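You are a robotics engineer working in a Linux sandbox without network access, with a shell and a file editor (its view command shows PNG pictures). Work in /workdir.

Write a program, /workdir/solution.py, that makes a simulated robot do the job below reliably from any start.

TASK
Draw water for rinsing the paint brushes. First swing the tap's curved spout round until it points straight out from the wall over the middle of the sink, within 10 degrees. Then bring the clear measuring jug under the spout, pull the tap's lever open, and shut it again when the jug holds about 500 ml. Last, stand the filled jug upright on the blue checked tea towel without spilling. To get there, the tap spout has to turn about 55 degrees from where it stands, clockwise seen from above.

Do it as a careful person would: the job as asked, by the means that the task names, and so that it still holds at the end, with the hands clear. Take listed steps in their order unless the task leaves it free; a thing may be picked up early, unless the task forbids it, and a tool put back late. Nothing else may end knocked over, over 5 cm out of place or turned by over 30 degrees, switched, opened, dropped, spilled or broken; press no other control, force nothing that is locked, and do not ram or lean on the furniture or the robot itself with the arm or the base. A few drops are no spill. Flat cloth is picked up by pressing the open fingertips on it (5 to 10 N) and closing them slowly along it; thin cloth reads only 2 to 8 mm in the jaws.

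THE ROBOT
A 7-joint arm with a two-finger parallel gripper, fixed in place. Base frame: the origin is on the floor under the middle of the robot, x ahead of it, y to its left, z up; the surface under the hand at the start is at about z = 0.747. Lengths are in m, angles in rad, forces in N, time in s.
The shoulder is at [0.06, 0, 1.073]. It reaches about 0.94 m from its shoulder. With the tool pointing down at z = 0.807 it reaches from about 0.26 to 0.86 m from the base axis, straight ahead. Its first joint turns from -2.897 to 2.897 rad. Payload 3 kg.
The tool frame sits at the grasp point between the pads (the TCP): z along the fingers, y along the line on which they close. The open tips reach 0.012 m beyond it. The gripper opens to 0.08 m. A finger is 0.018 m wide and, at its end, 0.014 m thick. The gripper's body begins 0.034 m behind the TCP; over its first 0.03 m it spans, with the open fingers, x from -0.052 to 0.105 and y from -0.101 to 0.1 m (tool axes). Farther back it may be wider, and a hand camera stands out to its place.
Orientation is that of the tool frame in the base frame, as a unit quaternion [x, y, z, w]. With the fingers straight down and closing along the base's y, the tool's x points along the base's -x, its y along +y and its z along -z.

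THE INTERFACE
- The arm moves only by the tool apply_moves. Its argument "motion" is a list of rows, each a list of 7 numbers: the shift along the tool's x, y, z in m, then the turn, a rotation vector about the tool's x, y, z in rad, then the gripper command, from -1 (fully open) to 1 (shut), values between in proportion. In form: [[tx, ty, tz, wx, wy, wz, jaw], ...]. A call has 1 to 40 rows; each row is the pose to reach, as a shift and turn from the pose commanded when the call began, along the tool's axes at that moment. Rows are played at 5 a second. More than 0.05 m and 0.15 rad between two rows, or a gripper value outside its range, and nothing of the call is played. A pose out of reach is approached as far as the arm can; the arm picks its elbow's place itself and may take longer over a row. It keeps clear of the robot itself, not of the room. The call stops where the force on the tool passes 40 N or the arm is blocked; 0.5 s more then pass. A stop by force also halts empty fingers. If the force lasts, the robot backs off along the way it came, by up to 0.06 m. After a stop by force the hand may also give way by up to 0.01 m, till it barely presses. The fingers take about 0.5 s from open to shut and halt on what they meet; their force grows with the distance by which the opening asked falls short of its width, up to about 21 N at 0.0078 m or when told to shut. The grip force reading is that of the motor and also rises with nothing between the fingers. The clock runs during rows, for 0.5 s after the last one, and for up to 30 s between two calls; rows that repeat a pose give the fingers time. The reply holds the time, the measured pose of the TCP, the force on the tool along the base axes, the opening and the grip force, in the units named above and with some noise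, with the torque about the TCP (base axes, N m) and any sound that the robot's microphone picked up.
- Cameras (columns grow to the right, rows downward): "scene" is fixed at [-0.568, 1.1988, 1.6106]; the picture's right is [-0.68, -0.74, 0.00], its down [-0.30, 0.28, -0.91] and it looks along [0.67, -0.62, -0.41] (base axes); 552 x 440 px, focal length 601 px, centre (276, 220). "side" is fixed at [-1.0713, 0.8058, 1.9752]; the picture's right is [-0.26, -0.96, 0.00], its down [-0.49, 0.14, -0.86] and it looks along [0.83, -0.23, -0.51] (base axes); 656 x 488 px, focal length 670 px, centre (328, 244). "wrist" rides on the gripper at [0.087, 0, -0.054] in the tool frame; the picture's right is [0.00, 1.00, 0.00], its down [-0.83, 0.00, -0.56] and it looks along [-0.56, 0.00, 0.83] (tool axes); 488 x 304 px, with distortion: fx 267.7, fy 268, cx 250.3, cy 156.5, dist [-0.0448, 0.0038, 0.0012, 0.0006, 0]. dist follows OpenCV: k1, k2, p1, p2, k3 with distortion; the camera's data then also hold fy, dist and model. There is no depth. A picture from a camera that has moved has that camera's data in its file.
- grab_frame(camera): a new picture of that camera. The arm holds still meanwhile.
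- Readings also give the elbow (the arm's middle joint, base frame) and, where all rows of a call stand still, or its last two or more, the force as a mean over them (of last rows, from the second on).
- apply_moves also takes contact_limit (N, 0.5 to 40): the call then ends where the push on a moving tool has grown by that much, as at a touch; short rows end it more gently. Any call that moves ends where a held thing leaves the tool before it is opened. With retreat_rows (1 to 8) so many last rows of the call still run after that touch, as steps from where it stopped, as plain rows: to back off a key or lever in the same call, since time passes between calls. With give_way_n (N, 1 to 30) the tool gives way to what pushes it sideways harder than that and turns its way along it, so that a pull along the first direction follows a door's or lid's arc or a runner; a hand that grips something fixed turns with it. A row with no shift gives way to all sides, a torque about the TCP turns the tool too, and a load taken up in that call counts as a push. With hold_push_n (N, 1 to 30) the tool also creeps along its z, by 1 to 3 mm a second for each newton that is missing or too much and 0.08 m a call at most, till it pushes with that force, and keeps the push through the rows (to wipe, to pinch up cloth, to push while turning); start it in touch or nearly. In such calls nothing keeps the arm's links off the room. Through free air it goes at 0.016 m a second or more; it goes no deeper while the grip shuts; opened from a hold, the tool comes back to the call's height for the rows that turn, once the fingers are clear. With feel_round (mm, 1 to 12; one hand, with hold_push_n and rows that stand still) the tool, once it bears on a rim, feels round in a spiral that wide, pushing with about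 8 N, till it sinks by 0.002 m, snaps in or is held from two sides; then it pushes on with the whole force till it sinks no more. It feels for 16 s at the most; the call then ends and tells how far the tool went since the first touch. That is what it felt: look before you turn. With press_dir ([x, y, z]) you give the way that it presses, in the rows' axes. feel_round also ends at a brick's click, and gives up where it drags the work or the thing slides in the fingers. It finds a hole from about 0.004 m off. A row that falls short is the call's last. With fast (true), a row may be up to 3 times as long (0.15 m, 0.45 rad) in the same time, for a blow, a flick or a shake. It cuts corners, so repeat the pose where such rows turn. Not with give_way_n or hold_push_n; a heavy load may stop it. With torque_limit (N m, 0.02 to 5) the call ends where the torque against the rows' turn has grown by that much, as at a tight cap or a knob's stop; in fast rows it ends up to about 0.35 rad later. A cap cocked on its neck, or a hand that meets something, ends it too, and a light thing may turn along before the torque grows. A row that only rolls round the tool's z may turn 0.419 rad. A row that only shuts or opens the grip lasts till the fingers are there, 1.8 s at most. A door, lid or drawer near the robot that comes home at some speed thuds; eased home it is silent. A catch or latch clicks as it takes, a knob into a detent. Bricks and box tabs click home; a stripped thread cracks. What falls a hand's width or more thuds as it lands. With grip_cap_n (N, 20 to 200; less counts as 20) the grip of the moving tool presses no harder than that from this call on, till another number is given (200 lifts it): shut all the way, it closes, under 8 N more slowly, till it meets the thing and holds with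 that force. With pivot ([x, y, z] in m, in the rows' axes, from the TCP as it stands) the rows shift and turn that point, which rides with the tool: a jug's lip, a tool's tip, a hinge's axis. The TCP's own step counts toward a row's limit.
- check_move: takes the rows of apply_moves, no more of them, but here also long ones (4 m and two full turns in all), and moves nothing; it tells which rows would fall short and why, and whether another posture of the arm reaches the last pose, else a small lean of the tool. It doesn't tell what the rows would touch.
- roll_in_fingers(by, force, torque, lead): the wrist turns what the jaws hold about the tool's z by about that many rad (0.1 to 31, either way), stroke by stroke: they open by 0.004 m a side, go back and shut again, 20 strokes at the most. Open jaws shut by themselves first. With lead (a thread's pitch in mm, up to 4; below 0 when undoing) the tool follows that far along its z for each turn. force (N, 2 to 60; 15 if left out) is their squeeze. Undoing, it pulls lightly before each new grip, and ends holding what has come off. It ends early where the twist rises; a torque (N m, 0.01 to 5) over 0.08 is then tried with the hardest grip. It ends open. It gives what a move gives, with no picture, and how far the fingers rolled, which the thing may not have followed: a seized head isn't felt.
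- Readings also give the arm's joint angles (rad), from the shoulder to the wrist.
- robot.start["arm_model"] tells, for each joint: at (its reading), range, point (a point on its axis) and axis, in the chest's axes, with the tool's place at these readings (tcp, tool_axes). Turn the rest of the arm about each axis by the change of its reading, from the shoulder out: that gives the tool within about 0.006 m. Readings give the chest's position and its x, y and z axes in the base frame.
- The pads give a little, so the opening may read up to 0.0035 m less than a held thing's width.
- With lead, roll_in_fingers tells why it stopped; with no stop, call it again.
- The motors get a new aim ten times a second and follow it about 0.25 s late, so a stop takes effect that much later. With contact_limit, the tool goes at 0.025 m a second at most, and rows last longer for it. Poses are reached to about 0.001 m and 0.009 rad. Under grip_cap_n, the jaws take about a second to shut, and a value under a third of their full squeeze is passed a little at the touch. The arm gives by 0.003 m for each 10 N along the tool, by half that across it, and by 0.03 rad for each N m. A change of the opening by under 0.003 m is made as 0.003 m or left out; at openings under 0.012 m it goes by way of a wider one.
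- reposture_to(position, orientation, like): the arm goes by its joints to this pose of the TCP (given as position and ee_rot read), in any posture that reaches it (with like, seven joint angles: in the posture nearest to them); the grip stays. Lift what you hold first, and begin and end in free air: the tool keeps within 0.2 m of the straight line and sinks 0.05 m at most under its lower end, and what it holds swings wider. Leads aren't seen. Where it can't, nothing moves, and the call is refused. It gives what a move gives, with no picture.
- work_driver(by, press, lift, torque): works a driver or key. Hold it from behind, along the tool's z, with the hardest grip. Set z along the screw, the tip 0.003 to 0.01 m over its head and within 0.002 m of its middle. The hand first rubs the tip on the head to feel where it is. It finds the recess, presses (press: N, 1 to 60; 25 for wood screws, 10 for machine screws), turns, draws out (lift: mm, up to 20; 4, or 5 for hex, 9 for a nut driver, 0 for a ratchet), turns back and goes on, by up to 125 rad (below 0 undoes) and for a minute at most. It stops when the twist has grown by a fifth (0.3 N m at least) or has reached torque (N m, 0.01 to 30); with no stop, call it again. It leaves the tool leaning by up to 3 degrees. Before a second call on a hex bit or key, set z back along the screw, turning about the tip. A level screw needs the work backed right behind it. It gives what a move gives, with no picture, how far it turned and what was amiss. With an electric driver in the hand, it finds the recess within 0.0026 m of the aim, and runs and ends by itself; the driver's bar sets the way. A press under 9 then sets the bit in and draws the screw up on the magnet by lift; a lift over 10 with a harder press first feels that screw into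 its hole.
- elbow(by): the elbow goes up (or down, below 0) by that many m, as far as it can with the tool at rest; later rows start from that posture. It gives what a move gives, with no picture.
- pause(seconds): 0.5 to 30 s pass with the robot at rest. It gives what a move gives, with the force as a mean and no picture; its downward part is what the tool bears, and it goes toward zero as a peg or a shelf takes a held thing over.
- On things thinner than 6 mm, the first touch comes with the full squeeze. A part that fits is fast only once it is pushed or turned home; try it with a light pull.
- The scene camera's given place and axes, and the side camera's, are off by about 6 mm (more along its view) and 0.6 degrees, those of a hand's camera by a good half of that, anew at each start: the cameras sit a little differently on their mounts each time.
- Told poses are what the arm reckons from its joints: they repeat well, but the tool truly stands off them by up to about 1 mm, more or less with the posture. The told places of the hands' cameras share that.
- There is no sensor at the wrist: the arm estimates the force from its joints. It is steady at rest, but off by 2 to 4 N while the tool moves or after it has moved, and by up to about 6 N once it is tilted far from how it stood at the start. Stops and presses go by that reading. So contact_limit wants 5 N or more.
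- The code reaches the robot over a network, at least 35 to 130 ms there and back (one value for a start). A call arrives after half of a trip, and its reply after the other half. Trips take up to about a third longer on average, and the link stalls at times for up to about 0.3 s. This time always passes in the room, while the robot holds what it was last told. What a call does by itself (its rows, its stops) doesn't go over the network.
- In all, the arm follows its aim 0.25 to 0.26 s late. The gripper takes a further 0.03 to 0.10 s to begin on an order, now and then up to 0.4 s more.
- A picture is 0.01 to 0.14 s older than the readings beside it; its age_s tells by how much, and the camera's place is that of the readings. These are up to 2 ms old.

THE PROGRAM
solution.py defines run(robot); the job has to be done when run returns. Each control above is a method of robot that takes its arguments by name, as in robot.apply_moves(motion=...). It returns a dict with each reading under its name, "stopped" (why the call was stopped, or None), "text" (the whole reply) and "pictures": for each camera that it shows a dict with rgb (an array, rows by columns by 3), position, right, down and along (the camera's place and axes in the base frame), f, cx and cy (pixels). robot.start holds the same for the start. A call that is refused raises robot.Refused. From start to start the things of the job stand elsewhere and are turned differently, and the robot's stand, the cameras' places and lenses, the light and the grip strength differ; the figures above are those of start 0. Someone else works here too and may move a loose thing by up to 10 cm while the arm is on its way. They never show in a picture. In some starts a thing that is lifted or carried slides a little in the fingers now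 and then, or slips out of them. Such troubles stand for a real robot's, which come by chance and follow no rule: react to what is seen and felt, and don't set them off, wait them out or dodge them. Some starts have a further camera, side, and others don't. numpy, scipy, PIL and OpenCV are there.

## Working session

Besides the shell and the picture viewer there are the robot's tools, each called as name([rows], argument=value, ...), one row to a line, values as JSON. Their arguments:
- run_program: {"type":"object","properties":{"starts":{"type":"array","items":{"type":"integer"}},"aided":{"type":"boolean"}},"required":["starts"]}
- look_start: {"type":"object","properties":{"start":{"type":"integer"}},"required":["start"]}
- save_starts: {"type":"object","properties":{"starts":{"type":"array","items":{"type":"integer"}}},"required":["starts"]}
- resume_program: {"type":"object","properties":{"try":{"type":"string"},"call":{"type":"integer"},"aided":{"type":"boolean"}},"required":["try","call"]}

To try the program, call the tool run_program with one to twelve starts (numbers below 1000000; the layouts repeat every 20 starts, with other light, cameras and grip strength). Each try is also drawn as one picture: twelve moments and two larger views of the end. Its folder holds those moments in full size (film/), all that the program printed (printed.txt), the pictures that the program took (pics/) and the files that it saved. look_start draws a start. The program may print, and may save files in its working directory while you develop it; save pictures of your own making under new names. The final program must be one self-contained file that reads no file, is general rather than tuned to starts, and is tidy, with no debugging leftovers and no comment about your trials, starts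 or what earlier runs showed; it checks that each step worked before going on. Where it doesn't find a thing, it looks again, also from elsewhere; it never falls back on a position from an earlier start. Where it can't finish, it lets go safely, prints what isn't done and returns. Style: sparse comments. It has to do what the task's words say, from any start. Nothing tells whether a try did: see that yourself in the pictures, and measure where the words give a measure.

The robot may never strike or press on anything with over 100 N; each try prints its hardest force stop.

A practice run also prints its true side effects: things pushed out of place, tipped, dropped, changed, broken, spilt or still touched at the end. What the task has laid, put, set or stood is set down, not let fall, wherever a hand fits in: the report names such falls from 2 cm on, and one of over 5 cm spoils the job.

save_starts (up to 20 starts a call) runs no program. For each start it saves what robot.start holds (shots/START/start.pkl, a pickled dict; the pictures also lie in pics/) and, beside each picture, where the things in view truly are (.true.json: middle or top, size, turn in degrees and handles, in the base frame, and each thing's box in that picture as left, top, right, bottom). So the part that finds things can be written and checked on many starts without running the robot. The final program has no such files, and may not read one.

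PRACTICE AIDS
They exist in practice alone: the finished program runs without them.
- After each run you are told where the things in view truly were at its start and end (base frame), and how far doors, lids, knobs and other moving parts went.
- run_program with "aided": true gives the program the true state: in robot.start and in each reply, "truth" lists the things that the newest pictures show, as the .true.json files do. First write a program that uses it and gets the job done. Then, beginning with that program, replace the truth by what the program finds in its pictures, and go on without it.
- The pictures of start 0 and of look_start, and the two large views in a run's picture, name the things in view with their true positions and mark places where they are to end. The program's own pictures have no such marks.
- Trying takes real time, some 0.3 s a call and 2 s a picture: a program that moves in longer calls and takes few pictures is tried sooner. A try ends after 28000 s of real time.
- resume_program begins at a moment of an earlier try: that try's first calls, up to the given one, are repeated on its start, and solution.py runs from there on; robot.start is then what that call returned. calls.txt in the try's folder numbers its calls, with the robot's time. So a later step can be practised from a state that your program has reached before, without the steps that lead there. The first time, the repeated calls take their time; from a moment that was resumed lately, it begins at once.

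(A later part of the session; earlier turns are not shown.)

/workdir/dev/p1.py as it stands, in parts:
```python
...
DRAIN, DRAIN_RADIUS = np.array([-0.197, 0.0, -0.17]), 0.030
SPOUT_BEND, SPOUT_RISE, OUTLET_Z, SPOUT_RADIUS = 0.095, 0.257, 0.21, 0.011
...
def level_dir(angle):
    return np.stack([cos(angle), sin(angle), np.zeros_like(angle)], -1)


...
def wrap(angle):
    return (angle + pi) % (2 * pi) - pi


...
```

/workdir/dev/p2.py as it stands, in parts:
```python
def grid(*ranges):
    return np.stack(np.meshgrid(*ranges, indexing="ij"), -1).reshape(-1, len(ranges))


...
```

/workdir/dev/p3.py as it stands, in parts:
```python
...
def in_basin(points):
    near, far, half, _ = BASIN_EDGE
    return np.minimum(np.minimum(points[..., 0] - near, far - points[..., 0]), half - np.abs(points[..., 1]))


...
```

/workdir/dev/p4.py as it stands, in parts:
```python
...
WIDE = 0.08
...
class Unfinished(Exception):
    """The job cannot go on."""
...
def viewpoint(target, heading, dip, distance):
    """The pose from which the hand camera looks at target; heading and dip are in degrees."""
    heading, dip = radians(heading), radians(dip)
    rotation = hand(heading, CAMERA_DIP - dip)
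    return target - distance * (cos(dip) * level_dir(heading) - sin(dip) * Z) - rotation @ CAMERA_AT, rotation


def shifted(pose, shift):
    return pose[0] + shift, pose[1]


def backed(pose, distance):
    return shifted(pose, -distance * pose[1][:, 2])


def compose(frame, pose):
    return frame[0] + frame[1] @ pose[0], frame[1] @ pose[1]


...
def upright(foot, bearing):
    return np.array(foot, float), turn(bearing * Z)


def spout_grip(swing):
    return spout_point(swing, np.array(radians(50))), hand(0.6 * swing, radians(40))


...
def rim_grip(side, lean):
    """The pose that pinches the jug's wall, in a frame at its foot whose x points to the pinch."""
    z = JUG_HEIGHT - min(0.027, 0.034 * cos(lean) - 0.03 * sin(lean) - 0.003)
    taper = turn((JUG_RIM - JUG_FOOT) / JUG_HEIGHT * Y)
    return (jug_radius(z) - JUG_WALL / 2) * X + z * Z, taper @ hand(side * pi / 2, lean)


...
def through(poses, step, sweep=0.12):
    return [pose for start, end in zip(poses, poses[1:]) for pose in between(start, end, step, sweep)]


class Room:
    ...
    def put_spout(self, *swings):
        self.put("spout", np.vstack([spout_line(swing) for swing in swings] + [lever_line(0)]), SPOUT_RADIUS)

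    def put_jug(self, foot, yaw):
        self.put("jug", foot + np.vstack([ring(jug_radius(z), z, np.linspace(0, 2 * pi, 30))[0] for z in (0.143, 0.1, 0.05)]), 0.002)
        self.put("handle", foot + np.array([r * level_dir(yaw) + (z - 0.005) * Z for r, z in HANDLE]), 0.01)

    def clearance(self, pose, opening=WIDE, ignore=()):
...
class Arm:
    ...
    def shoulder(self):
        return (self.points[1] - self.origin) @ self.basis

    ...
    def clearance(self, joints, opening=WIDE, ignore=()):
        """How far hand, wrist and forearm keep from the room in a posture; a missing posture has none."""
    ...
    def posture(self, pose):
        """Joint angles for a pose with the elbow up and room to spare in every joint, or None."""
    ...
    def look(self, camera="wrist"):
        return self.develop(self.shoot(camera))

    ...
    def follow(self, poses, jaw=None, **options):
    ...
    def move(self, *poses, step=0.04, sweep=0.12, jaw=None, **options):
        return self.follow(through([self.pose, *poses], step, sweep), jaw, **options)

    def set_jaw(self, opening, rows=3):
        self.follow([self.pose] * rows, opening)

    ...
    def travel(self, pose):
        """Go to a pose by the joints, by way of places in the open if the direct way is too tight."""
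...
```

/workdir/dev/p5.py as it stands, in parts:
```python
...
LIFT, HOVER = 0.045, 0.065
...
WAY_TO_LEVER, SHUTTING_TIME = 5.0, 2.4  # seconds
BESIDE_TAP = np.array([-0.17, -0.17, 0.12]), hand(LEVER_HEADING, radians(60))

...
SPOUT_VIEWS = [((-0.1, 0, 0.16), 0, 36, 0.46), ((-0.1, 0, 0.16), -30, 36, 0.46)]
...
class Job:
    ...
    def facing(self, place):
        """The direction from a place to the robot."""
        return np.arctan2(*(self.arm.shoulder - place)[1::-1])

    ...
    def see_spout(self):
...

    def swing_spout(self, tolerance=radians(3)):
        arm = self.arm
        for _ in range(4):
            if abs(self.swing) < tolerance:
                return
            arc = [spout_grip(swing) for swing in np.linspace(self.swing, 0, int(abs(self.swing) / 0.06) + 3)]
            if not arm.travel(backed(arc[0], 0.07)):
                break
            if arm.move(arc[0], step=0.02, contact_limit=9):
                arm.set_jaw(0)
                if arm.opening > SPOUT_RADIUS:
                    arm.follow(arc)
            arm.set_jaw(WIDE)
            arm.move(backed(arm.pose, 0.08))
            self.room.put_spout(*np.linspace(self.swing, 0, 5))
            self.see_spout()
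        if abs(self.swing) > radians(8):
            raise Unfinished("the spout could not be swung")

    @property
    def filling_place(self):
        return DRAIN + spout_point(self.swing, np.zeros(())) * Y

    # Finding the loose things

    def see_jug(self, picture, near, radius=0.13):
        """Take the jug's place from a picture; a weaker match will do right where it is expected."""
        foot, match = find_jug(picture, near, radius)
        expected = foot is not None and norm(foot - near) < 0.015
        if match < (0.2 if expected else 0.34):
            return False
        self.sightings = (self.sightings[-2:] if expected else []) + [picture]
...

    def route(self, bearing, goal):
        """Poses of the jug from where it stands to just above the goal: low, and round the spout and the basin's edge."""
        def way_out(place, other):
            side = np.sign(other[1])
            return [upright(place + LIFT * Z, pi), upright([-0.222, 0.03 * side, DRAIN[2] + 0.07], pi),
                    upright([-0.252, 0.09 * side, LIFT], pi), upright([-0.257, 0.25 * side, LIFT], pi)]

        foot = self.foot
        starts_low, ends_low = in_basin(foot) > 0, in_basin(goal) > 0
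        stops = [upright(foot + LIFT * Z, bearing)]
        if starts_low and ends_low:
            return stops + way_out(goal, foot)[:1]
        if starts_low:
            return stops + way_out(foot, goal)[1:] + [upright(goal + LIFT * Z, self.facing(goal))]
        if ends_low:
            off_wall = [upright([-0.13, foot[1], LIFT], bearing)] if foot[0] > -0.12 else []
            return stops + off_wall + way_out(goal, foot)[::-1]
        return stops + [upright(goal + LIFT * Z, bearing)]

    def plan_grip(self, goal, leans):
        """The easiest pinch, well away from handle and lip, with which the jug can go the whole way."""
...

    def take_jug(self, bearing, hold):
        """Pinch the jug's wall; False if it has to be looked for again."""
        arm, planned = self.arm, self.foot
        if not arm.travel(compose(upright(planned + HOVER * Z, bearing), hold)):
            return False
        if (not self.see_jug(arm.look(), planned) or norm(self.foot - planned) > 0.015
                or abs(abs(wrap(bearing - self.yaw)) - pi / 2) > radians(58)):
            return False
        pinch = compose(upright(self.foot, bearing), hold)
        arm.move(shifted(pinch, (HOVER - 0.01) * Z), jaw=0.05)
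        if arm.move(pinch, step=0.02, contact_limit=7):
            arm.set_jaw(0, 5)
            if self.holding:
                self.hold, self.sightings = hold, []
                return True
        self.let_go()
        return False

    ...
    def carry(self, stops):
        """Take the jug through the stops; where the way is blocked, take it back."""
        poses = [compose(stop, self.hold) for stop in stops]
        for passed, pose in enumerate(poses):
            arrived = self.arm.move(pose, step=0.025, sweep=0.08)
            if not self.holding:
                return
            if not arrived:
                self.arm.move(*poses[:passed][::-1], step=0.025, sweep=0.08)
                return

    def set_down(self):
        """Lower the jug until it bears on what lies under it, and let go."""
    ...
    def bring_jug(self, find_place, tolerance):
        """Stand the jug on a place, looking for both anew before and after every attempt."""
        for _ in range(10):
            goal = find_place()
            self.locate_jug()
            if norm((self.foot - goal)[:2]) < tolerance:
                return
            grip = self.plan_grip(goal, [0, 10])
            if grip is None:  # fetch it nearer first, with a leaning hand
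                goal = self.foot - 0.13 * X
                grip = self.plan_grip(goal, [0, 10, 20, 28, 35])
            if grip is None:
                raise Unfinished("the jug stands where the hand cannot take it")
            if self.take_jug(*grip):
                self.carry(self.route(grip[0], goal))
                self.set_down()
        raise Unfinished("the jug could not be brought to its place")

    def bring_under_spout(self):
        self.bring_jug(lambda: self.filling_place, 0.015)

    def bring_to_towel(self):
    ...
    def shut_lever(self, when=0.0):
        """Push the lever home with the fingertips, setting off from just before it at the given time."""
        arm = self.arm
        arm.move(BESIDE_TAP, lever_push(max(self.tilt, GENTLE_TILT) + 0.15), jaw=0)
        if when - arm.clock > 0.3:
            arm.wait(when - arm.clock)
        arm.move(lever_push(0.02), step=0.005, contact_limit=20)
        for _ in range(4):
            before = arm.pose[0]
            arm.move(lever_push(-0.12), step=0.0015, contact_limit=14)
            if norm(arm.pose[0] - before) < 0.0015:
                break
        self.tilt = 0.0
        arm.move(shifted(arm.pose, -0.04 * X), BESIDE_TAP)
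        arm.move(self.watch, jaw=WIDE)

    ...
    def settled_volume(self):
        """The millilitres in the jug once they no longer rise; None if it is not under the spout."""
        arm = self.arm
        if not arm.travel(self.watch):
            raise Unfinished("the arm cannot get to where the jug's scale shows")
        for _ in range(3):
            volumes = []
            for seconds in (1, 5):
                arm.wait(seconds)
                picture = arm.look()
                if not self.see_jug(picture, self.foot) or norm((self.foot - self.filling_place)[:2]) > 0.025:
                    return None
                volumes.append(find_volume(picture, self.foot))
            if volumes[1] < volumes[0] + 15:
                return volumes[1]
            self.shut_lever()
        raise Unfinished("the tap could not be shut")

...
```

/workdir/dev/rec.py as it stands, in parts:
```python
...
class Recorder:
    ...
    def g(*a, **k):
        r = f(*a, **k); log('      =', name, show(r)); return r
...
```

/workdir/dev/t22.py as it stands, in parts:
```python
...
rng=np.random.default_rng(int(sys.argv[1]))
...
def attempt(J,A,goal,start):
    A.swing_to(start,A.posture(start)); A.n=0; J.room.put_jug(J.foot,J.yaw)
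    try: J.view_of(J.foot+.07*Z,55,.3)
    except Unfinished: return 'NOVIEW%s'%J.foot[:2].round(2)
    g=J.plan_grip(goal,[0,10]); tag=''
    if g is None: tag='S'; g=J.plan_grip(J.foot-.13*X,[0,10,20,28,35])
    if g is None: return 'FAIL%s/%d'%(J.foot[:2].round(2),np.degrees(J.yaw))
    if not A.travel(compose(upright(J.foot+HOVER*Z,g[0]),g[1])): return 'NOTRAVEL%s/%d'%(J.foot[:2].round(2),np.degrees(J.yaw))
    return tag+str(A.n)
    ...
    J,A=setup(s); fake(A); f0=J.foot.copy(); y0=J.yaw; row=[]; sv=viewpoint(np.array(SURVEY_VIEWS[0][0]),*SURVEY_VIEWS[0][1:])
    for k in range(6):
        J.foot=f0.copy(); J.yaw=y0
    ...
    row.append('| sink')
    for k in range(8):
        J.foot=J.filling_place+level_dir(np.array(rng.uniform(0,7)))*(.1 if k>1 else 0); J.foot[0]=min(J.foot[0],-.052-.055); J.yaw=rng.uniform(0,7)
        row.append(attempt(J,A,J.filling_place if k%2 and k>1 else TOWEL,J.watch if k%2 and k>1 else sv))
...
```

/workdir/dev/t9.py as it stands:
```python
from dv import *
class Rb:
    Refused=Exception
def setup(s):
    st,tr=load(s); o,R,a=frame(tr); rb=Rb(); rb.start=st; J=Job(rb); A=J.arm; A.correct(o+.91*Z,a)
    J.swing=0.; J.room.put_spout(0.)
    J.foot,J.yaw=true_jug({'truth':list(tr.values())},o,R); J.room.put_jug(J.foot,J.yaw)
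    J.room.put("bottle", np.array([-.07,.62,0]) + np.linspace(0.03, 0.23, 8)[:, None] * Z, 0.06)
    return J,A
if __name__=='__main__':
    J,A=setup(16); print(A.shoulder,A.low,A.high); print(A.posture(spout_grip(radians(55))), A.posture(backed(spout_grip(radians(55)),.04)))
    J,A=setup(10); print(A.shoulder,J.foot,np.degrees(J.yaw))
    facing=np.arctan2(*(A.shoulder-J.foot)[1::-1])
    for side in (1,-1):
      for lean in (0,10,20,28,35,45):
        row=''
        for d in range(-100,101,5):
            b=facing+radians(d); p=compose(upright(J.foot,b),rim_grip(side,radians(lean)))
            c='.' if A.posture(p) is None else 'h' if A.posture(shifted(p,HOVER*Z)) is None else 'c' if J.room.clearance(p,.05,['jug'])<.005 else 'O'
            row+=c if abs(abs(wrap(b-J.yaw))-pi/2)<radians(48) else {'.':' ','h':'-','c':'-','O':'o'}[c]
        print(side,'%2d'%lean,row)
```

```bash
cd /workdir/dev; python3 - <<'E'
s=open('p5.py').read()
a=s.index("    def route(self"); b=s.index("    def take_jug(")
s=s[:a]+'''    def routes(self, bearing, goal):
        """Ways for the lifted jug to just above the goal: low, and round the spout and the basin's edge."""
        def way_out(side):
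            return [upright([-0.222, 0.03 * side, DRAIN[2] + 0.07], pi), upright([-0.252, 0.09 * side, LIFT], pi),
                    upright([-0.257, 0.25 * side, LIFT], pi)]

        foot, end = self.foot, upright(goal + LIFT * Z, self.open_side(goal))
        if in_basin(foot) > 0 > in_basin(goal):
            return [way_out(np.sign(goal[1])) + [end]]
        if in_basin(goal) > 0 > in_basin(foot):
            off_wall = [upright([-0.13, foot[1], LIFT], bearing)] if foot[0] > -0.12 else []
            return [off_wall + way_out(np.sign(foot[1]))[::-1] + [end]]
        return [[end], [upright(end[0], bearing)]]

    def open_side(self, place):
        return pi if in_basin(place) > 0 else self.facing(place)

    def plan_move(self, goal, leans, leeway):
        """The easiest pinch, within leeway of midway between handle and lip, that goes the whole way; and that way."""
        arm, held = self.arm, (0.005, ["jug", "handle"])
        options = grid(radians(np.arange(-110, 111, 5)), [1, -1], radians(leans))
        bearings = self.open_side(self.foot) + options[:, 0]
        costs = np.abs(options[:, 0]) + 0.7 * self.askew(bearings) + 6 * options[:, 2] + 0.15 * options[:, 1]
        for k in np.argsort(costs):
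            bearing, hold = bearings[k], rim_grip(*options[k, 1:])
            pinch = compose(upright(self.foot, bearing), hold)
            if (self.askew(bearing) > radians(leeway) or self.room.clearance(pinch, 0.05, ["jug"]) < 0.01
                    or any(arm.clearance(arm.posture(shifted(pinch, z * Z)), *held) < 0.01 for z in (HOVER, 0))):
                continue
            for route in self.routes(bearing, goal):
                stops = [compose(stop, hold) for stop in route]
                if (all(arm.clearance(arm.posture(pose), *held) > 0.01 for pose in stops) and
                        all(self.room.clearance(pose, *held) > 0.01 for pose in through([shifted(pinch, LIFT * Z)] + stops, 0.04))):
                    return bearing, hold, stops
        return None

    def askew(self, bearing):
        return np.abs(np.abs(wrap(bearing - self.yaw)) - pi / 2)

'''+s[b:]
s=s.replace('''        if (not self.see_jug(arm.look(), planned) or norm(self.foot - planned) > 0.015
                or abs(abs(wrap(bearing - self.yaw)) - pi / 2) > radians(58)):''','''        if not self.see_jug(arm.look(), planned) or norm(self.foot - planned) > 0.015 or self.askew(bearing) > radians(64):''')
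s=s.replace('''        """Take the jug through the stops; where the way is blocked, take it back."""
        poses = [compose(stop, self.hold) for stop in stops]
''','''        """Lift the jug and take it through the stops; where the way is blocked, take it back."""
        poses = [shifted(self.arm.pose, LIFT * Z)] + stops
''')
a=s.index("            grip = self.plan_grip(goal, [0, 10])"); b=s.index("        raise Unfinished(\"the jug could not be brought")
s=s[:a]+'''            # Where no upright pinch goes the whole way, a leaning one first fetches the jug to an easier place.
            easier = self.filling_place if in_basin(self.foot) > 0 else np.array([-0.2, 0.37 * np.sign(self.foot[1]), 0])
            plan = self.plan_move(goal, [0, 10], 48) or self.plan_move(easier, [0, 10, 20, 28, 35], 58)
            if plan is None:
                raise Unfinished("the jug stands where the hand cannot take it")
            bearing, hold, stops = plan
            if self.take_jug(bearing, hold):
                self.carry(stops)
                self.set_down()
'''+s[b:]
open('p5.py','w').write(s)
s=open('t22.py').read()
s=s.replace("g=J.plan_grip(goal,[0,10])","t=time.process_time(); g=J.plan_move(goal,[0,10],48)").replace("g=J.plan_grip(J.foot-.13*X,[0,10,20,28,35])","g=J.plan_move(J.filling_place if in_basin(J.foot)>0 else np.array([-.2,.37,0]),[0,10,20,28,35],58); tag='S%d,%.0fs,'%(round(1e3*(.145-g[1][0][2])) if g else 0,time.process_time()-t)")
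open('t22.py','w').write(s)
E
(python3 t22.py 0 0 3 6 7 8 10 > /tmp/a.txt & python3 t22.py 1 11 12 13 14 16 17 > /tmp/b.txt; wait); cat /tmp/a.txt /tmp/b.txt
```

```text
0 2 2 2 2 2 2 | sink 3 3 2 3 2 S13,0s,5 2 3 | towel 2 2 2 watch 46
3 2 2 2 2 2 2 | sink 3 3 4 2 4 2 2 2 | towel 2 2 2 watch 46
6 2 2 2 2 2 2 | sink 3 3 S27,0s,2 S19,0s,2 2 2 S13,0s,2 3 | towel 2 2 2 watch 46
7 2 2 2 2 2 2 | sink 3 3 FAIL[-0.12 -0.06]/224 3 FAIL[-0.11 -0.05]/251 4 3 FAIL[-0.11 -0.03]/58 | towel 2 2 2 watch 46
8 S13,1s,2 2 S13,1s,2 2 2 S19,1s,2 | sink 3 3 S8,0s,3 5 S25,0s,3 3 S27,0s,4 3 | towel 2 2 2 watch 46
10 S19,0s,2 2 2 2 2 2 | sink 3 3 4 3 4 5 2 2 | towel 2 2 2 watch 46
11 2 2 FAIL[-0.02  0.47]/125 2 2 FAIL[-0.02  0.46]/302 | sink 3 3 2 2 2 3 3 4 | towel 2 2 2 watch 46
12 2 2 S25,0s,2 2 S19,0s,2 2 | sink 3 3 4 S8,0s,3 S25,0s,3 S13,0s,3 S27,0s,2 S13,0s,5 | towel 2 2 2 watch 46
13 2 2 2 2 2 S25,1s,2 | sink 3 3 2 S25,0s,5 FAIL[-0.11  0.  ]/105 2 3 3 | towel 2 2 2 watch 46
14 2 2 2 2 2 2 | sink 3 3 2 3 3 3 3 2 | towel 2 2 2 watch 46
16 2 2 2 2 S13,1s,2 S19,1s,2 | sink 3 3 S19,0s,3 4 4 3 FAIL[-0.11  0.03]/80 S19,0s,5 | towel 2 2 2 watch 46
17 2 2 2 2 2 2 | sink 3 3 2 2 4 3 2 3 | towel 2 2 2 watch 46
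```

```bash
cd /workdir/dev; cat > t23.py <<'E'
from t9 import *
def diag(s,foot,yaw):
    J,A=setup(s); J.foot=np.array(foot); J.yaw=radians(yaw); J.room.put_jug(J.foot,J.yaw); held=(0.005,["jug","handle"])
    print(s,foot,yaw,'shoulder',A.shoulder.round(2)); f=J.open_side(J.foot)
    for side in (1,-1):
      for lean in (0,10,20,28,35):
        row=''
        for d in range(-180,181,5):
            b=f+radians(d); p=compose(upright(J.foot,b),rim_grip(side,radians(lean))); q=A.posture(p); qh=A.posture(shifted(p,HOVER*Z))
            c='.' if q is None else 'h' if qh is None else 'c' if J.room.clearance(p,.05,['jug'])<.01 else 'l' if A.clearance(q,*held)<.01 else 'k' if A.clearance(qh,*held)<.01 else 'O'
            row+=c if J.askew(b)<radians(58) else {'O':'o'}.get(c,' ')
        print('%2d %2d'%(side,lean),row)
diag(7,[-.12,-.06,-.17],224); diag(13,[-.11,0,-.17],105); diag(16,[-.11,.03,-.17],80); diag(11,[-.02,.47,0],125)
E
python3 t23.py
```

```text
7 [-0.12, -0.06, -0.17] 224 shoulder [-0.72  0.15  0.16]
 1  0 ccc             ccccc........ccccccccck             ccccccccccccccccccccc
 1 10 ccc             cccccch........cccccccc             ccccccccccccccccccccc
 1 20 ccc             ccccccc...........ccccc             ccccccccccccccccccccc
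 1 28 ccc             ccccccch.............cc             ccccccccccccccccccccc
 1 35 ccc             ccccccch...............             ccccccccccccccccccccc
-1  0 ccc             cclccccccccccccccccccck             cc.........cccccccccc
-1 10 ccc             ccccccccccccccckcccclll             ccc..........cccccccc
-1 20 ccc             ccccccccccklllccccccccl             ccc...........ccccccc
-1 28 ccc             ccccckkkllllllccccccccc             ccc.............ccccc
-1 35 ccc             kkkklllllllllcccccccccco            ccc..............cccc
13 [-0.11, 0, -0.17] 105 shoulder [-0.79  0.06  0.16]
 1  0 ccccccccccccccc             ...ccccccccccccccccccll             ccccccccc
 1 10 ccccccccccccccc             ......ccccccccccccccccc             ccccccccc
 1 20 ccccccccccccccc             ........ckkcccccccccccc             ccccccccc
 1 28 ccccccchh....hh             ...........kkkkkkcccccc             ccccccccc
 1 35 ccccc..........             ...............kkkkkkk.             ccccccccc
-1  0 ccccccccccccccc             ccccccccccccccccccccccc             ..ccccccc
-1 10 ccccccccccccccc             ccccccccccccccccccccccc             ...cccccc
-1 20 ccccccccccccccc             ccccccllllccccccccccccc             .....cccc
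-1 28 ccccccccccccccc             kkklllllllccccccccccccc             ......ccc
-1 35 ccccccccccccccc             llllllllllccccccccccccc             ......ccc
16 [-0.11, 0.03, -0.17] 80 shoulder [-0.84  0.11  0.16]
 1  0 cccccccccc             c.......ccccccccccccccc             cccccccccccccc
 1 10 h........h             c.........ccOkccccccccc             cccccccccccchh
 1 20 ..........             cc..........kkkkkkkkccc             cccccccccccc..
 1 28 ..........             ch............kkkkkkkkk             cccccccccccc..
 1 35 ..........             .................kkkkkk             cccccccccccc..
-1  0 cccccccccc            oOcccccccccccccccccccccc             .......ccccccc
-1 10 cccccccccc            okcccccccccccccccccccccc             ...........hcc
-1 20 cccccccccc             kcccccccccccccccccccccc             ............hc
-1 28 cccccccccc             kccccccccclllllcccccccc             .............c
-1 35 cccccccccc             kkkkkkkklllllllcccccccc             .............c
11 [-0.02, 0.47, 0] 125 shoulder [-0.84  0.01  0.16]
 1  0 .............             .......................             ...........
 1 10 .............             .......................             ...........
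 1 20 .............             .......................             ...........
 1 28 .............             .......................             ...........
 1 35 .............             .......................             ...........
-1  0 .............             .......................             ...........
-1 10 .............             .......................             ...........
-1 20 .............             .......................             ...........
-1 28 .............             .......................             ...........
-1 35 .............             .......................             ...........
```

```bash
cd /workdir/dev; python3 - <<'E'
s=open('p5.py').read()
a=s.index("    def swing_spout("); b=s.index("    # Finding the loose things")
s=s[:a]+'''    def swing_spout(self, goal=0.0):
        arm = self.arm
        for _ in range(4):
            if abs(self.swing - goal) < radians(4):
                return
            swings = np.linspace(self.swing, goal, int(abs(self.swing - goal) / 0.06) + 3)
            arc = [spout_grip(swing) for swing in swings]
            if not arm.travel(backed(arc[0], 0.07)):
                break
            if arm.move(arc[0], step=0.02, contact_limit=9):
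                arm.set_jaw(0)
                if arm.opening > SPOUT_RADIUS:
                    arm.follow(arc)
            arm.set_jaw(WIDE)
            arm.move(backed(arm.pose, 0.08))
            self.room.put_spout(*swings[::2])
            self.see_spout()
        if abs(self.swing - goal) > radians(8):
            raise Unfinished("the spout could not be swung")

    def check_spout(self):
        self.see_spout()
        self.swing_spout()

'''+s[b:]
s=s.replace('''            easier = self.filling_place if''','''            easier = DRAIN if''')
s=s.replace('''            if plan is None:
                raise Unfinished("the jug stands where the hand cannot take it")
            bearing, hold, stops = plan
            if self.take_jug(bearing, hold):
                self.carry(stops)
                self.set_down()
''','''            if plan is not None:
                if self.take_jug(*plan[:2]):
                    self.carry(plan[2])
                    self.set_down()
            elif in_basin(self.foot) > 0 and abs(self.swing) < SPOUT_ASIDE / 2:
                self.swing_spout(SPOUT_ASIDE)
            else:
                raise Unfinished("the jug stands where the hand cannot take it")
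''')
s=s.replace('''        self.bring_jug(lambda: self.filling_place, 0.015)
''','''        self.bring_jug(lambda: DRAIN, 0.015)
        self.check_spout()
''')
s=s.replace('''    @property
    def watch(self):
        return viewpoint(self.filling_place + 0.07 * Z, 45, 34, 0.25)

''','')
s=s.replace("self.watch,","WATCH,").replace("self.watch)","WATCH)").replace("self.filling_place","DRAIN")
s=s.replace("BESIDE_TAP = np","SPOUT_ASIDE = radians(55)\nWATCH = viewpoint(DRAIN + 0.07 * Z, 45, 34, 0.25)\nBESIDE_TAP = np")
s=s.replace('''        self.see_spout()
        self.swing_spout(radians(7))
''','''        self.check_spout()
''')
open('p5.py','w').write(s)
s=open('t22.py').read()
s=s.replace("J.filling_place","DRAIN").replace("J.watch","WATCH")
s=s.replace("    if g is None: return 'FAIL","""    if g is None and in_basin(J.foot)>0 and J.swing==0:
        J.swing=SPOUT_ASIDE; J.room.put_spout(J.swing); r='A'+attempt(J,A,goal,viewpoint(np.array(SPOUT_VIEWS[0][0]),*SPOUT_VIEWS[0][1:])); J.swing=0.; J.room.put_spout(0.); return r
    if g is None: return 'FAIL""")
s=s.replace("for k in range(6):","for k in range(1):").replace("for k in range(8):","for k in range(14):").replace("level_dir(np.array(rng.uniform(0,7)))*(.1 if k>1 else 0)","level_dir(np.array(rng.uniform(-1.6,1.6) if k<10 else rng.uniform(0,7)))*(rng.uniform(.06,.1) if k>1 else 0)")
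open('t22.py','w').write(s)
E
grep -n "watch\b\|filling" p5.py; (python3 t22.py 0 0 3 6 7 8 10 > /tmp/a.txt & python3 t22.py 1 11 12 13 14 16 17 > /tmp/b.txt; wait); cat /tmp/a.txt /tmp/b.txt | sed 's/,[0-9]s,/,/g'
```

```text
0 2 | sink 3 3 3 3 2 3 3 S19,4 S27,2 S19,4 4 3 3 A2 | towel 2 2 2 watch 46
3 2 | sink 3 3 2 4 A2 4 5 4 A2 3 2 3 S19,4 3 | towel 2 2 2 watch 46
6 2 | sink 3 3 3 4 3 3 4 3 2 3 2 2 S19,3 3 | towel 2 2 2 watch 46
7 2 | sink 3 3 2 4 A2 A2 S19,4 3 A2 4 2 2 2 S19,2 | towel 2 2 2 watch 46
8 S13,2 | sink 3 3 A2 S19,4 3 3 S25,4 S27,5 2 3 S27,3 2 S19,4 3 | towel 2 2 2 watch 46
10 S19,2 | sink 3 3 5 3 4 A2 S27,3 5 3 S19,4 4 3 2 3 | towel 2 2 2 watch 46
11 2 | sink 3 3 S25,4 S19,2 S8,3 3 4 2 S13,4 S13,4 3 S19,3 3 2 | towel 2 2 2 watch 46
12 2 | sink 3 3 S27,2 4 S25,3 S19,4 S27,2 S8,3 3 S13,5 4 4 4 3 | towel 2 2 2 watch 46
13 2 | sink 3 3 4 3 S25,4 S8,3 2 4 2 A2 3 3 2 3 | towel 2 2 2 watch 46
14 2 | sink 3 3 S25,3 5 S25,5 S19,3 5 S19,3 A2 3 S27,2 4 4 2 | towel 2 2 2 watch 46
16 2 | sink 3 3 S25,4 5 4 A2 S27,2 S13,3 S27,4 3 3 4 4 4 | towel 2 2 2 watch 46
17 2 | sink 3 3 3 4 4 A2 S25,3 5 A2 S25,4 3 S19,5 S19,4 3 | towel 2 2 2 watch 46
```

```bash
cd /workdir/dev; cat mk.sh; wc -l p*.py rec.py inj*.py; cat p1.py p1b.py
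```

```text
cd /workdir/dev; cat p1.py p1b.py p2.py p3.py p4.py p5.py $1 > ../solution.py; python3 -c "import ast;ast.parse(open('../solution.py').read())"
  179 p1.py
   62 p1b.py
   67 p2.py
  153 p3.py
  281 p4.py
  415 p5.py
   67 rec.py
   10 inj1.py
   13 inj2.py
 1247 total
"""Draw about 500 ml of water into the measuring jug and stand the jug on the tea towel.

Planning is done in the bench frame: origin on the worktop under the tap's axis,
x toward the wall, y to the left, z up. A pose is a pair (position, rotation matrix).
"""
from contextlib import suppress

import cv2
import numpy as np
from numpy import cos, pi, radians, sin
from numpy.linalg import norm
from scipy.optimize import least_squares
from scipy.spatial.transform import Rotation
from scipy.stats import theilslopes

X, Y, Z = np.eye(3)

# Shapes of the fittings, the jug and the hand, in metres.
WORKTOP_HEIGHT = 0.91
WALL_X, FRONT_X = 0.07, -0.555
SINK_EDGE = (-0.459, 0.050, 0.268, 0.015)  # near x, far x, half width, corner radius
BASIN_EDGE = (-0.419, -0.052, 0.230, 0.045)
DRAIN, DRAIN_RADIUS = np.array([-0.197, 0.0, -0.17]), 0.030
SPOUT_BEND, SPOUT_RISE, OUTLET_Z, SPOUT_RADIUS = 0.095, 0.257, 0.21, 0.011
LEVER_HUB, LEVER_GRIP, LEVER_RADIUS = np.array([0.0, -0.058, 0.052]), np.array([0.0, -0.065, 0.138]), 0.005
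JUG_HEIGHT, JUG_FOOT, JUG_RIM, JUG_WALL = 0.145, 0.05, 0.06, 0.002
SCALE_Z, SCALE_ML = (0.003, 0.0355, 0.0665, 0.094, 0.12), (0, 250, 500, 750, 1000)
PAD_SIDE, PAD_THICK, PAD_TIP, PAD_ROOT = 0.009, 0.009, 0.0088, -0.009
CAMERA_AT, CAMERA_DIP = np.array([0.087, 0.0, -0.054]), radians(55.8)
PADS_IN_CAMERA = np.array([0.0, 0.03, 0.096])
HANDLE = ((0.062, 0.131), (0.08, 0.131), (0.093, 0.125), (0.0995, 0.11), (0.0995, 0.085), (0.0985, 0.06), (0.0965, 0.035))


def level_dir(angle):
    return np.stack([cos(angle), sin(angle), np.zeros_like(angle)], -1)


def turn(vector):
    return Rotation.from_rotvec(vector).as_matrix()


def wrap(angle):
    return (angle + pi) % (2 * pi) - pi


def unit(v):
    return v / (norm(v, axis=-1, keepdims=True) + 1e-12)


# ---------------------------------------------------------------- pictures

def sample(image, pixels):
    """Bilinear values of an image at pixel positions of any shape."""
    flat = np.clip(pixels.reshape(-1, 2) - 0.5, -9, 9999).astype(np.float32)
    grid = np.pad(flat, ((0, -len(flat) % 512), (0, 0))).reshape(-1, 512, 2)
    values = cv2.remap(image, grid, None, cv2.INTER_LINEAR)
    return values.reshape(grid.size // 2, -1)[:len(flat)].reshape(pixels.shape[:-1] + image.shape[2:])


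class Picture:
    """A picture with its camera model and its brightness slopes."""

    def __init__(self, raw):
        self.rgb = np.asarray(raw["rgb"], np.float32)
        self.eye = np.array(raw["position"], float)
        self.axes = Rotation.from_matrix(np.array([raw["right"], raw["down"], raw["along"]]).T).as_matrix()
        self.focal = np.array([raw["f"], raw.get("fy", raw["f"])])
        self.centre = np.array([raw["cx"], raw["cy"]])
        self.lens = raw.get("dist", np.zeros(5))
        self.free = np.zeros(self.rgb.shape[:2], np.float32)
        self.free[3:-3, 3:-3] = 1
        self.grey = self.rgb.mean(2)
        blue = np.log(cv2.GaussianBlur(self.rgb, (0, 0), 0.8) + 5) @ [-1, 0, 1]
        self.blue = np.float32(blue - np.median(blue))
        self._slopes = {}

    def move(self, shift, rotation):
        self.eye, self.axes = shift + rotation @ self.eye, rotation @ self.axes
        return self

    def pixel(self, points):
        return self.pixel_of_ray((points - self.eye) @ self.axes)

    def pixel_of_ray(self, ray):
        depth = np.maximum(ray[..., 2], 1e-3)
        x, y = np.clip(ray[..., 0] / depth, -2, 2), np.clip(ray[..., 1] / depth, -2, 2)
        k1, k2, p1, p2, k3 = self.lens
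        r2 = x * x + y * y
        gain = 1 + r2 * (k1 + r2 * (k2 + r2 * k3)) + 1e3 * (ray[..., 2] < 1e-3)
        flat = np.stack([x * gain + 2 * p1 * x * y + p2 * (r2 + 2 * x * x),
                         y * gain + 2 * p2 * x * y + p1 * (r2 + 2 * y * y)], -1)
        return self.centre + self.focal * flat

    def slopes(self, blur):
        """The brightness gradient in units of the picture's own grain."""
        if blur not in self._slopes:
            smooth = cv2.GaussianBlur(self.grey, (0, 0), blur)
            slope = np.dstack(np.gradient(smooth)[::-1])
            grain = 2.5 * np.percentile(norm(slope, axis=2), 30) + 0.15
            self._slopes[blur] = (slope / grain * self.free[..., None]).astype(np.float32)
        return self._slopes[blur]

    def trace(self, outline):
        """Pixels and unit normals of an outline, given as points and tangents."""
        points, tangents = outline
        pixels = self.pixel(points)
        along = unit(self.pixel(points + 1e-3 * tangents) - pixels)
        return pixels, along[..., ::-1] * [1, -1]

    def agreement(self, outline, blur=1.0):
        """For each point, 1 where an edge runs along the outline, about 0 on blank or cluttered ground."""
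        pixels, normals = self.trace(outline)
        slope = sample(self.slopes(blur), pixels)
        power = (slope ** 2).sum(-1)
        return (2 * (slope * normals).sum(-1) ** 2 - power) / (power + 1)

    def snap(self, outline, reach):
        """The nearest clear edge across each outline point: pixels, normals and weights."""
        pixels, normals = self.trace(outline)
        steps = np.arange(-reach, reach + 0.01, 0.25)
        slope = sample(self.slopes(0.8), pixels[:, None] + steps[:, None] * normals[:, None])
        across = np.abs((slope * normals[:, None]).sum(-1))
        clean = np.maximum(0, 2 * across ** 2 - (slope ** 2).sum(-1))
        best = np.argmax(clean ** 0.25 * np.exp(-0.5 * (steps / reach) ** 2), 1)
        rows = np.arange(len(best))
        weight = clean[rows, best] / ((slope[rows, best] ** 2).sum(-1) + 1) * (np.abs(steps[best]) < reach)
        return pixels + steps[best, None] * normals, normals, weight


def fit(pictures, outline_of, guess, spread, reaches):
    """Parameters near the guess for which outline_of(parameters, picture) lies on the pictures' edges."""
    guess = params = np.array(guess, float)
    for reach in reaches:
        edges = [picture.snap(outline_of(params, picture), reach) for picture in pictures]

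        def misfit(p):
            gaps = [((picture.pixel(outline_of(p, picture)[0]) - pixels) * normals).sum(1) * weight
                    for picture, (pixels, normals, weight) in zip(pictures, edges)]
            return np.concatenate(gaps + [(p - guess) / spread])

        params = least_squares(misfit, params, x_scale=spread, loss="cauchy", f_scale=reach / 3, max_nfev=12).x
    return params


# ---------------------------------------------------------------- outlines

def join(*outlines):
    return tuple(np.concatenate(part, -2) for part in zip(*outlines))


def placed(outline, shift, yaw=0.0):
    rotation = turn(yaw * Z)
    return outline[0] @ rotation.T + shift, outline[1] @ rotation.T


def segment(start, end, count):
    start, end = np.array(start, float), np.array(end, float)
    share = (np.arange(count)[:, None] + 0.5) / count
    return start + share * (end - start), np.tile(unit(end - start), (count, 1))


def ring(radius, z, angles):
    return radius * level_dir(angles) + z * Z, level_dir(angles + pi / 2)


def rounded_box(near, far, half, corner, z, gap):
    corners = [(far, half), (near, half), (near, -half), (far, -half)]
    parts = []
    for k, (a, b) in enumerate(zip(corners, corners[1:] + corners[:1])):
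        a, b = np.array([*a, z]), np.array([*b, z])
        along = unit(b - a)
        parts.append(segment(a + corner * along, b - corner * along, int(norm(b - a) / gap)))
        middle = a + corner * (along + np.cross(Z, along))
        parts.append(placed(ring(corner, 0, pi / 2 * (k + np.array([0.25, 0.75]))), middle))
    return join(*parts)


def sink_outline(gap):
    return join(rounded_box(*SINK_EDGE, 0.001, gap), rounded_box(*BASIN_EDGE, 0.001, gap))


def tube(line, eye, radius, radius_y=None):
    """Both silhouettes of a tube along a polyline; with radius_y it is oval and lies in the x-z plane."""
    points, tangents = (line[1:] + line[:-1]) / 2, unit(np.diff(line, axis=0))
    out = unit(np.cross(tangents, points - eye))
    half = np.array([radius, radius_y or radius, radius])
    out = half * unit(half * out)
    return join((points + out, tangents), (points - out, tangents))


def spout_point(swing, bend):
    """A point on the spout's middle line; bend runs from 0 above the outlet to pi at the riser."""
    return (SPOUT_BEND * (1 + cos(bend)))[..., None] * level_dir(pi + swing) \
        + (SPOUT_RISE + SPOUT_BEND * sin(bend))[..., None] * Z


def spout_line(swing):
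    arc = spout_point(swing, np.linspace(0, pi, 26))
    return np.vstack([np.linspace(arc[0] + (OUTLET_Z - SPOUT_RISE) * Z, arc[0], 5)[:-1], arc,
                      np.linspace(arc[-1], 0.1 * Z, 14)[1:]])


def lever_line(tilt):
    rod = np.linspace(0.25, 1.25, 12)[:, None] * (LEVER_GRIP - LEVER_HUB)
    return LEVER_HUB + rod @ turn(-tilt * Y).T


def jug_radius(z):
    return JUG_FOOT + (JUG_RIM - JUG_FOOT) * z / JUG_HEIGHT


def jug_sides(feet, eye, count):
    offset = eye - feet
    bearing = np.arctan2(offset[..., 1:2], offset[..., :1])
    spread = np.arccos(np.minimum(1, jug_radius(offset[..., 2:]) / (norm(offset[..., :2], axis=-1, keepdims=True) + 1e-9)))
    z = np.tile(np.linspace(0.015, JUG_HEIGHT - 0.01, count), 2)
    out = level_dir(bearing + spread * np.repeat([1, -1], count))
    return (feet[..., None, :] + jug_radius(z)[:, None] * out + z[:, None] * Z,
            Z + (JUG_RIM - JUG_FOOT) / JUG_HEIGHT * out)


def jug_rim(count, lip=1.0):
    angles = np.linspace(0, 2 * pi, count + 1) + [[0], [0.01]]
    points = (JUG_RIM - 0.0005 + lip * 0.0095 * np.exp(-((angles - pi) / 0.37) ** 2))[..., None] * level_dir(angles)
    return points[0, 1:] + JUG_HEIGHT * Z, unit(points[1, 1:] - points[0, 1:])


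def jug_body(feet, eye, yaw=None, count=36):
    """Rim, foot and sides of upright jugs standing at feet; the lip only if yaw is known."""
    rim = jug_rim(count, 0.0) if yaw is None else placed(jug_rim(count), 0, yaw)
    points, tangents = join(rim, ring(JUG_FOOT - 0.001, 0.002, np.linspace(0, 2 * pi, count * 2 // 3, False)))
    points = points + feet[..., None, :]
    return join((points, np.broadcast_to(tangents, points.shape)), jug_sides(feet, eye, count // 3))


def jug_handle(foot, yaw, eye):
    knots = np.array(HANDLE)
    share = np.linspace(0, len(knots) - 1, 22)
    line = np.stack([np.interp(share, range(len(knots)), knots[:, 0]), 0 * share,
                     np.interp(share, range(len(knots)), knots[:, 1])], -1)
    return placed(tube(line, (eye - foot) @ turn(yaw * Z), 0.0048, 0.01), foot, yaw)
```

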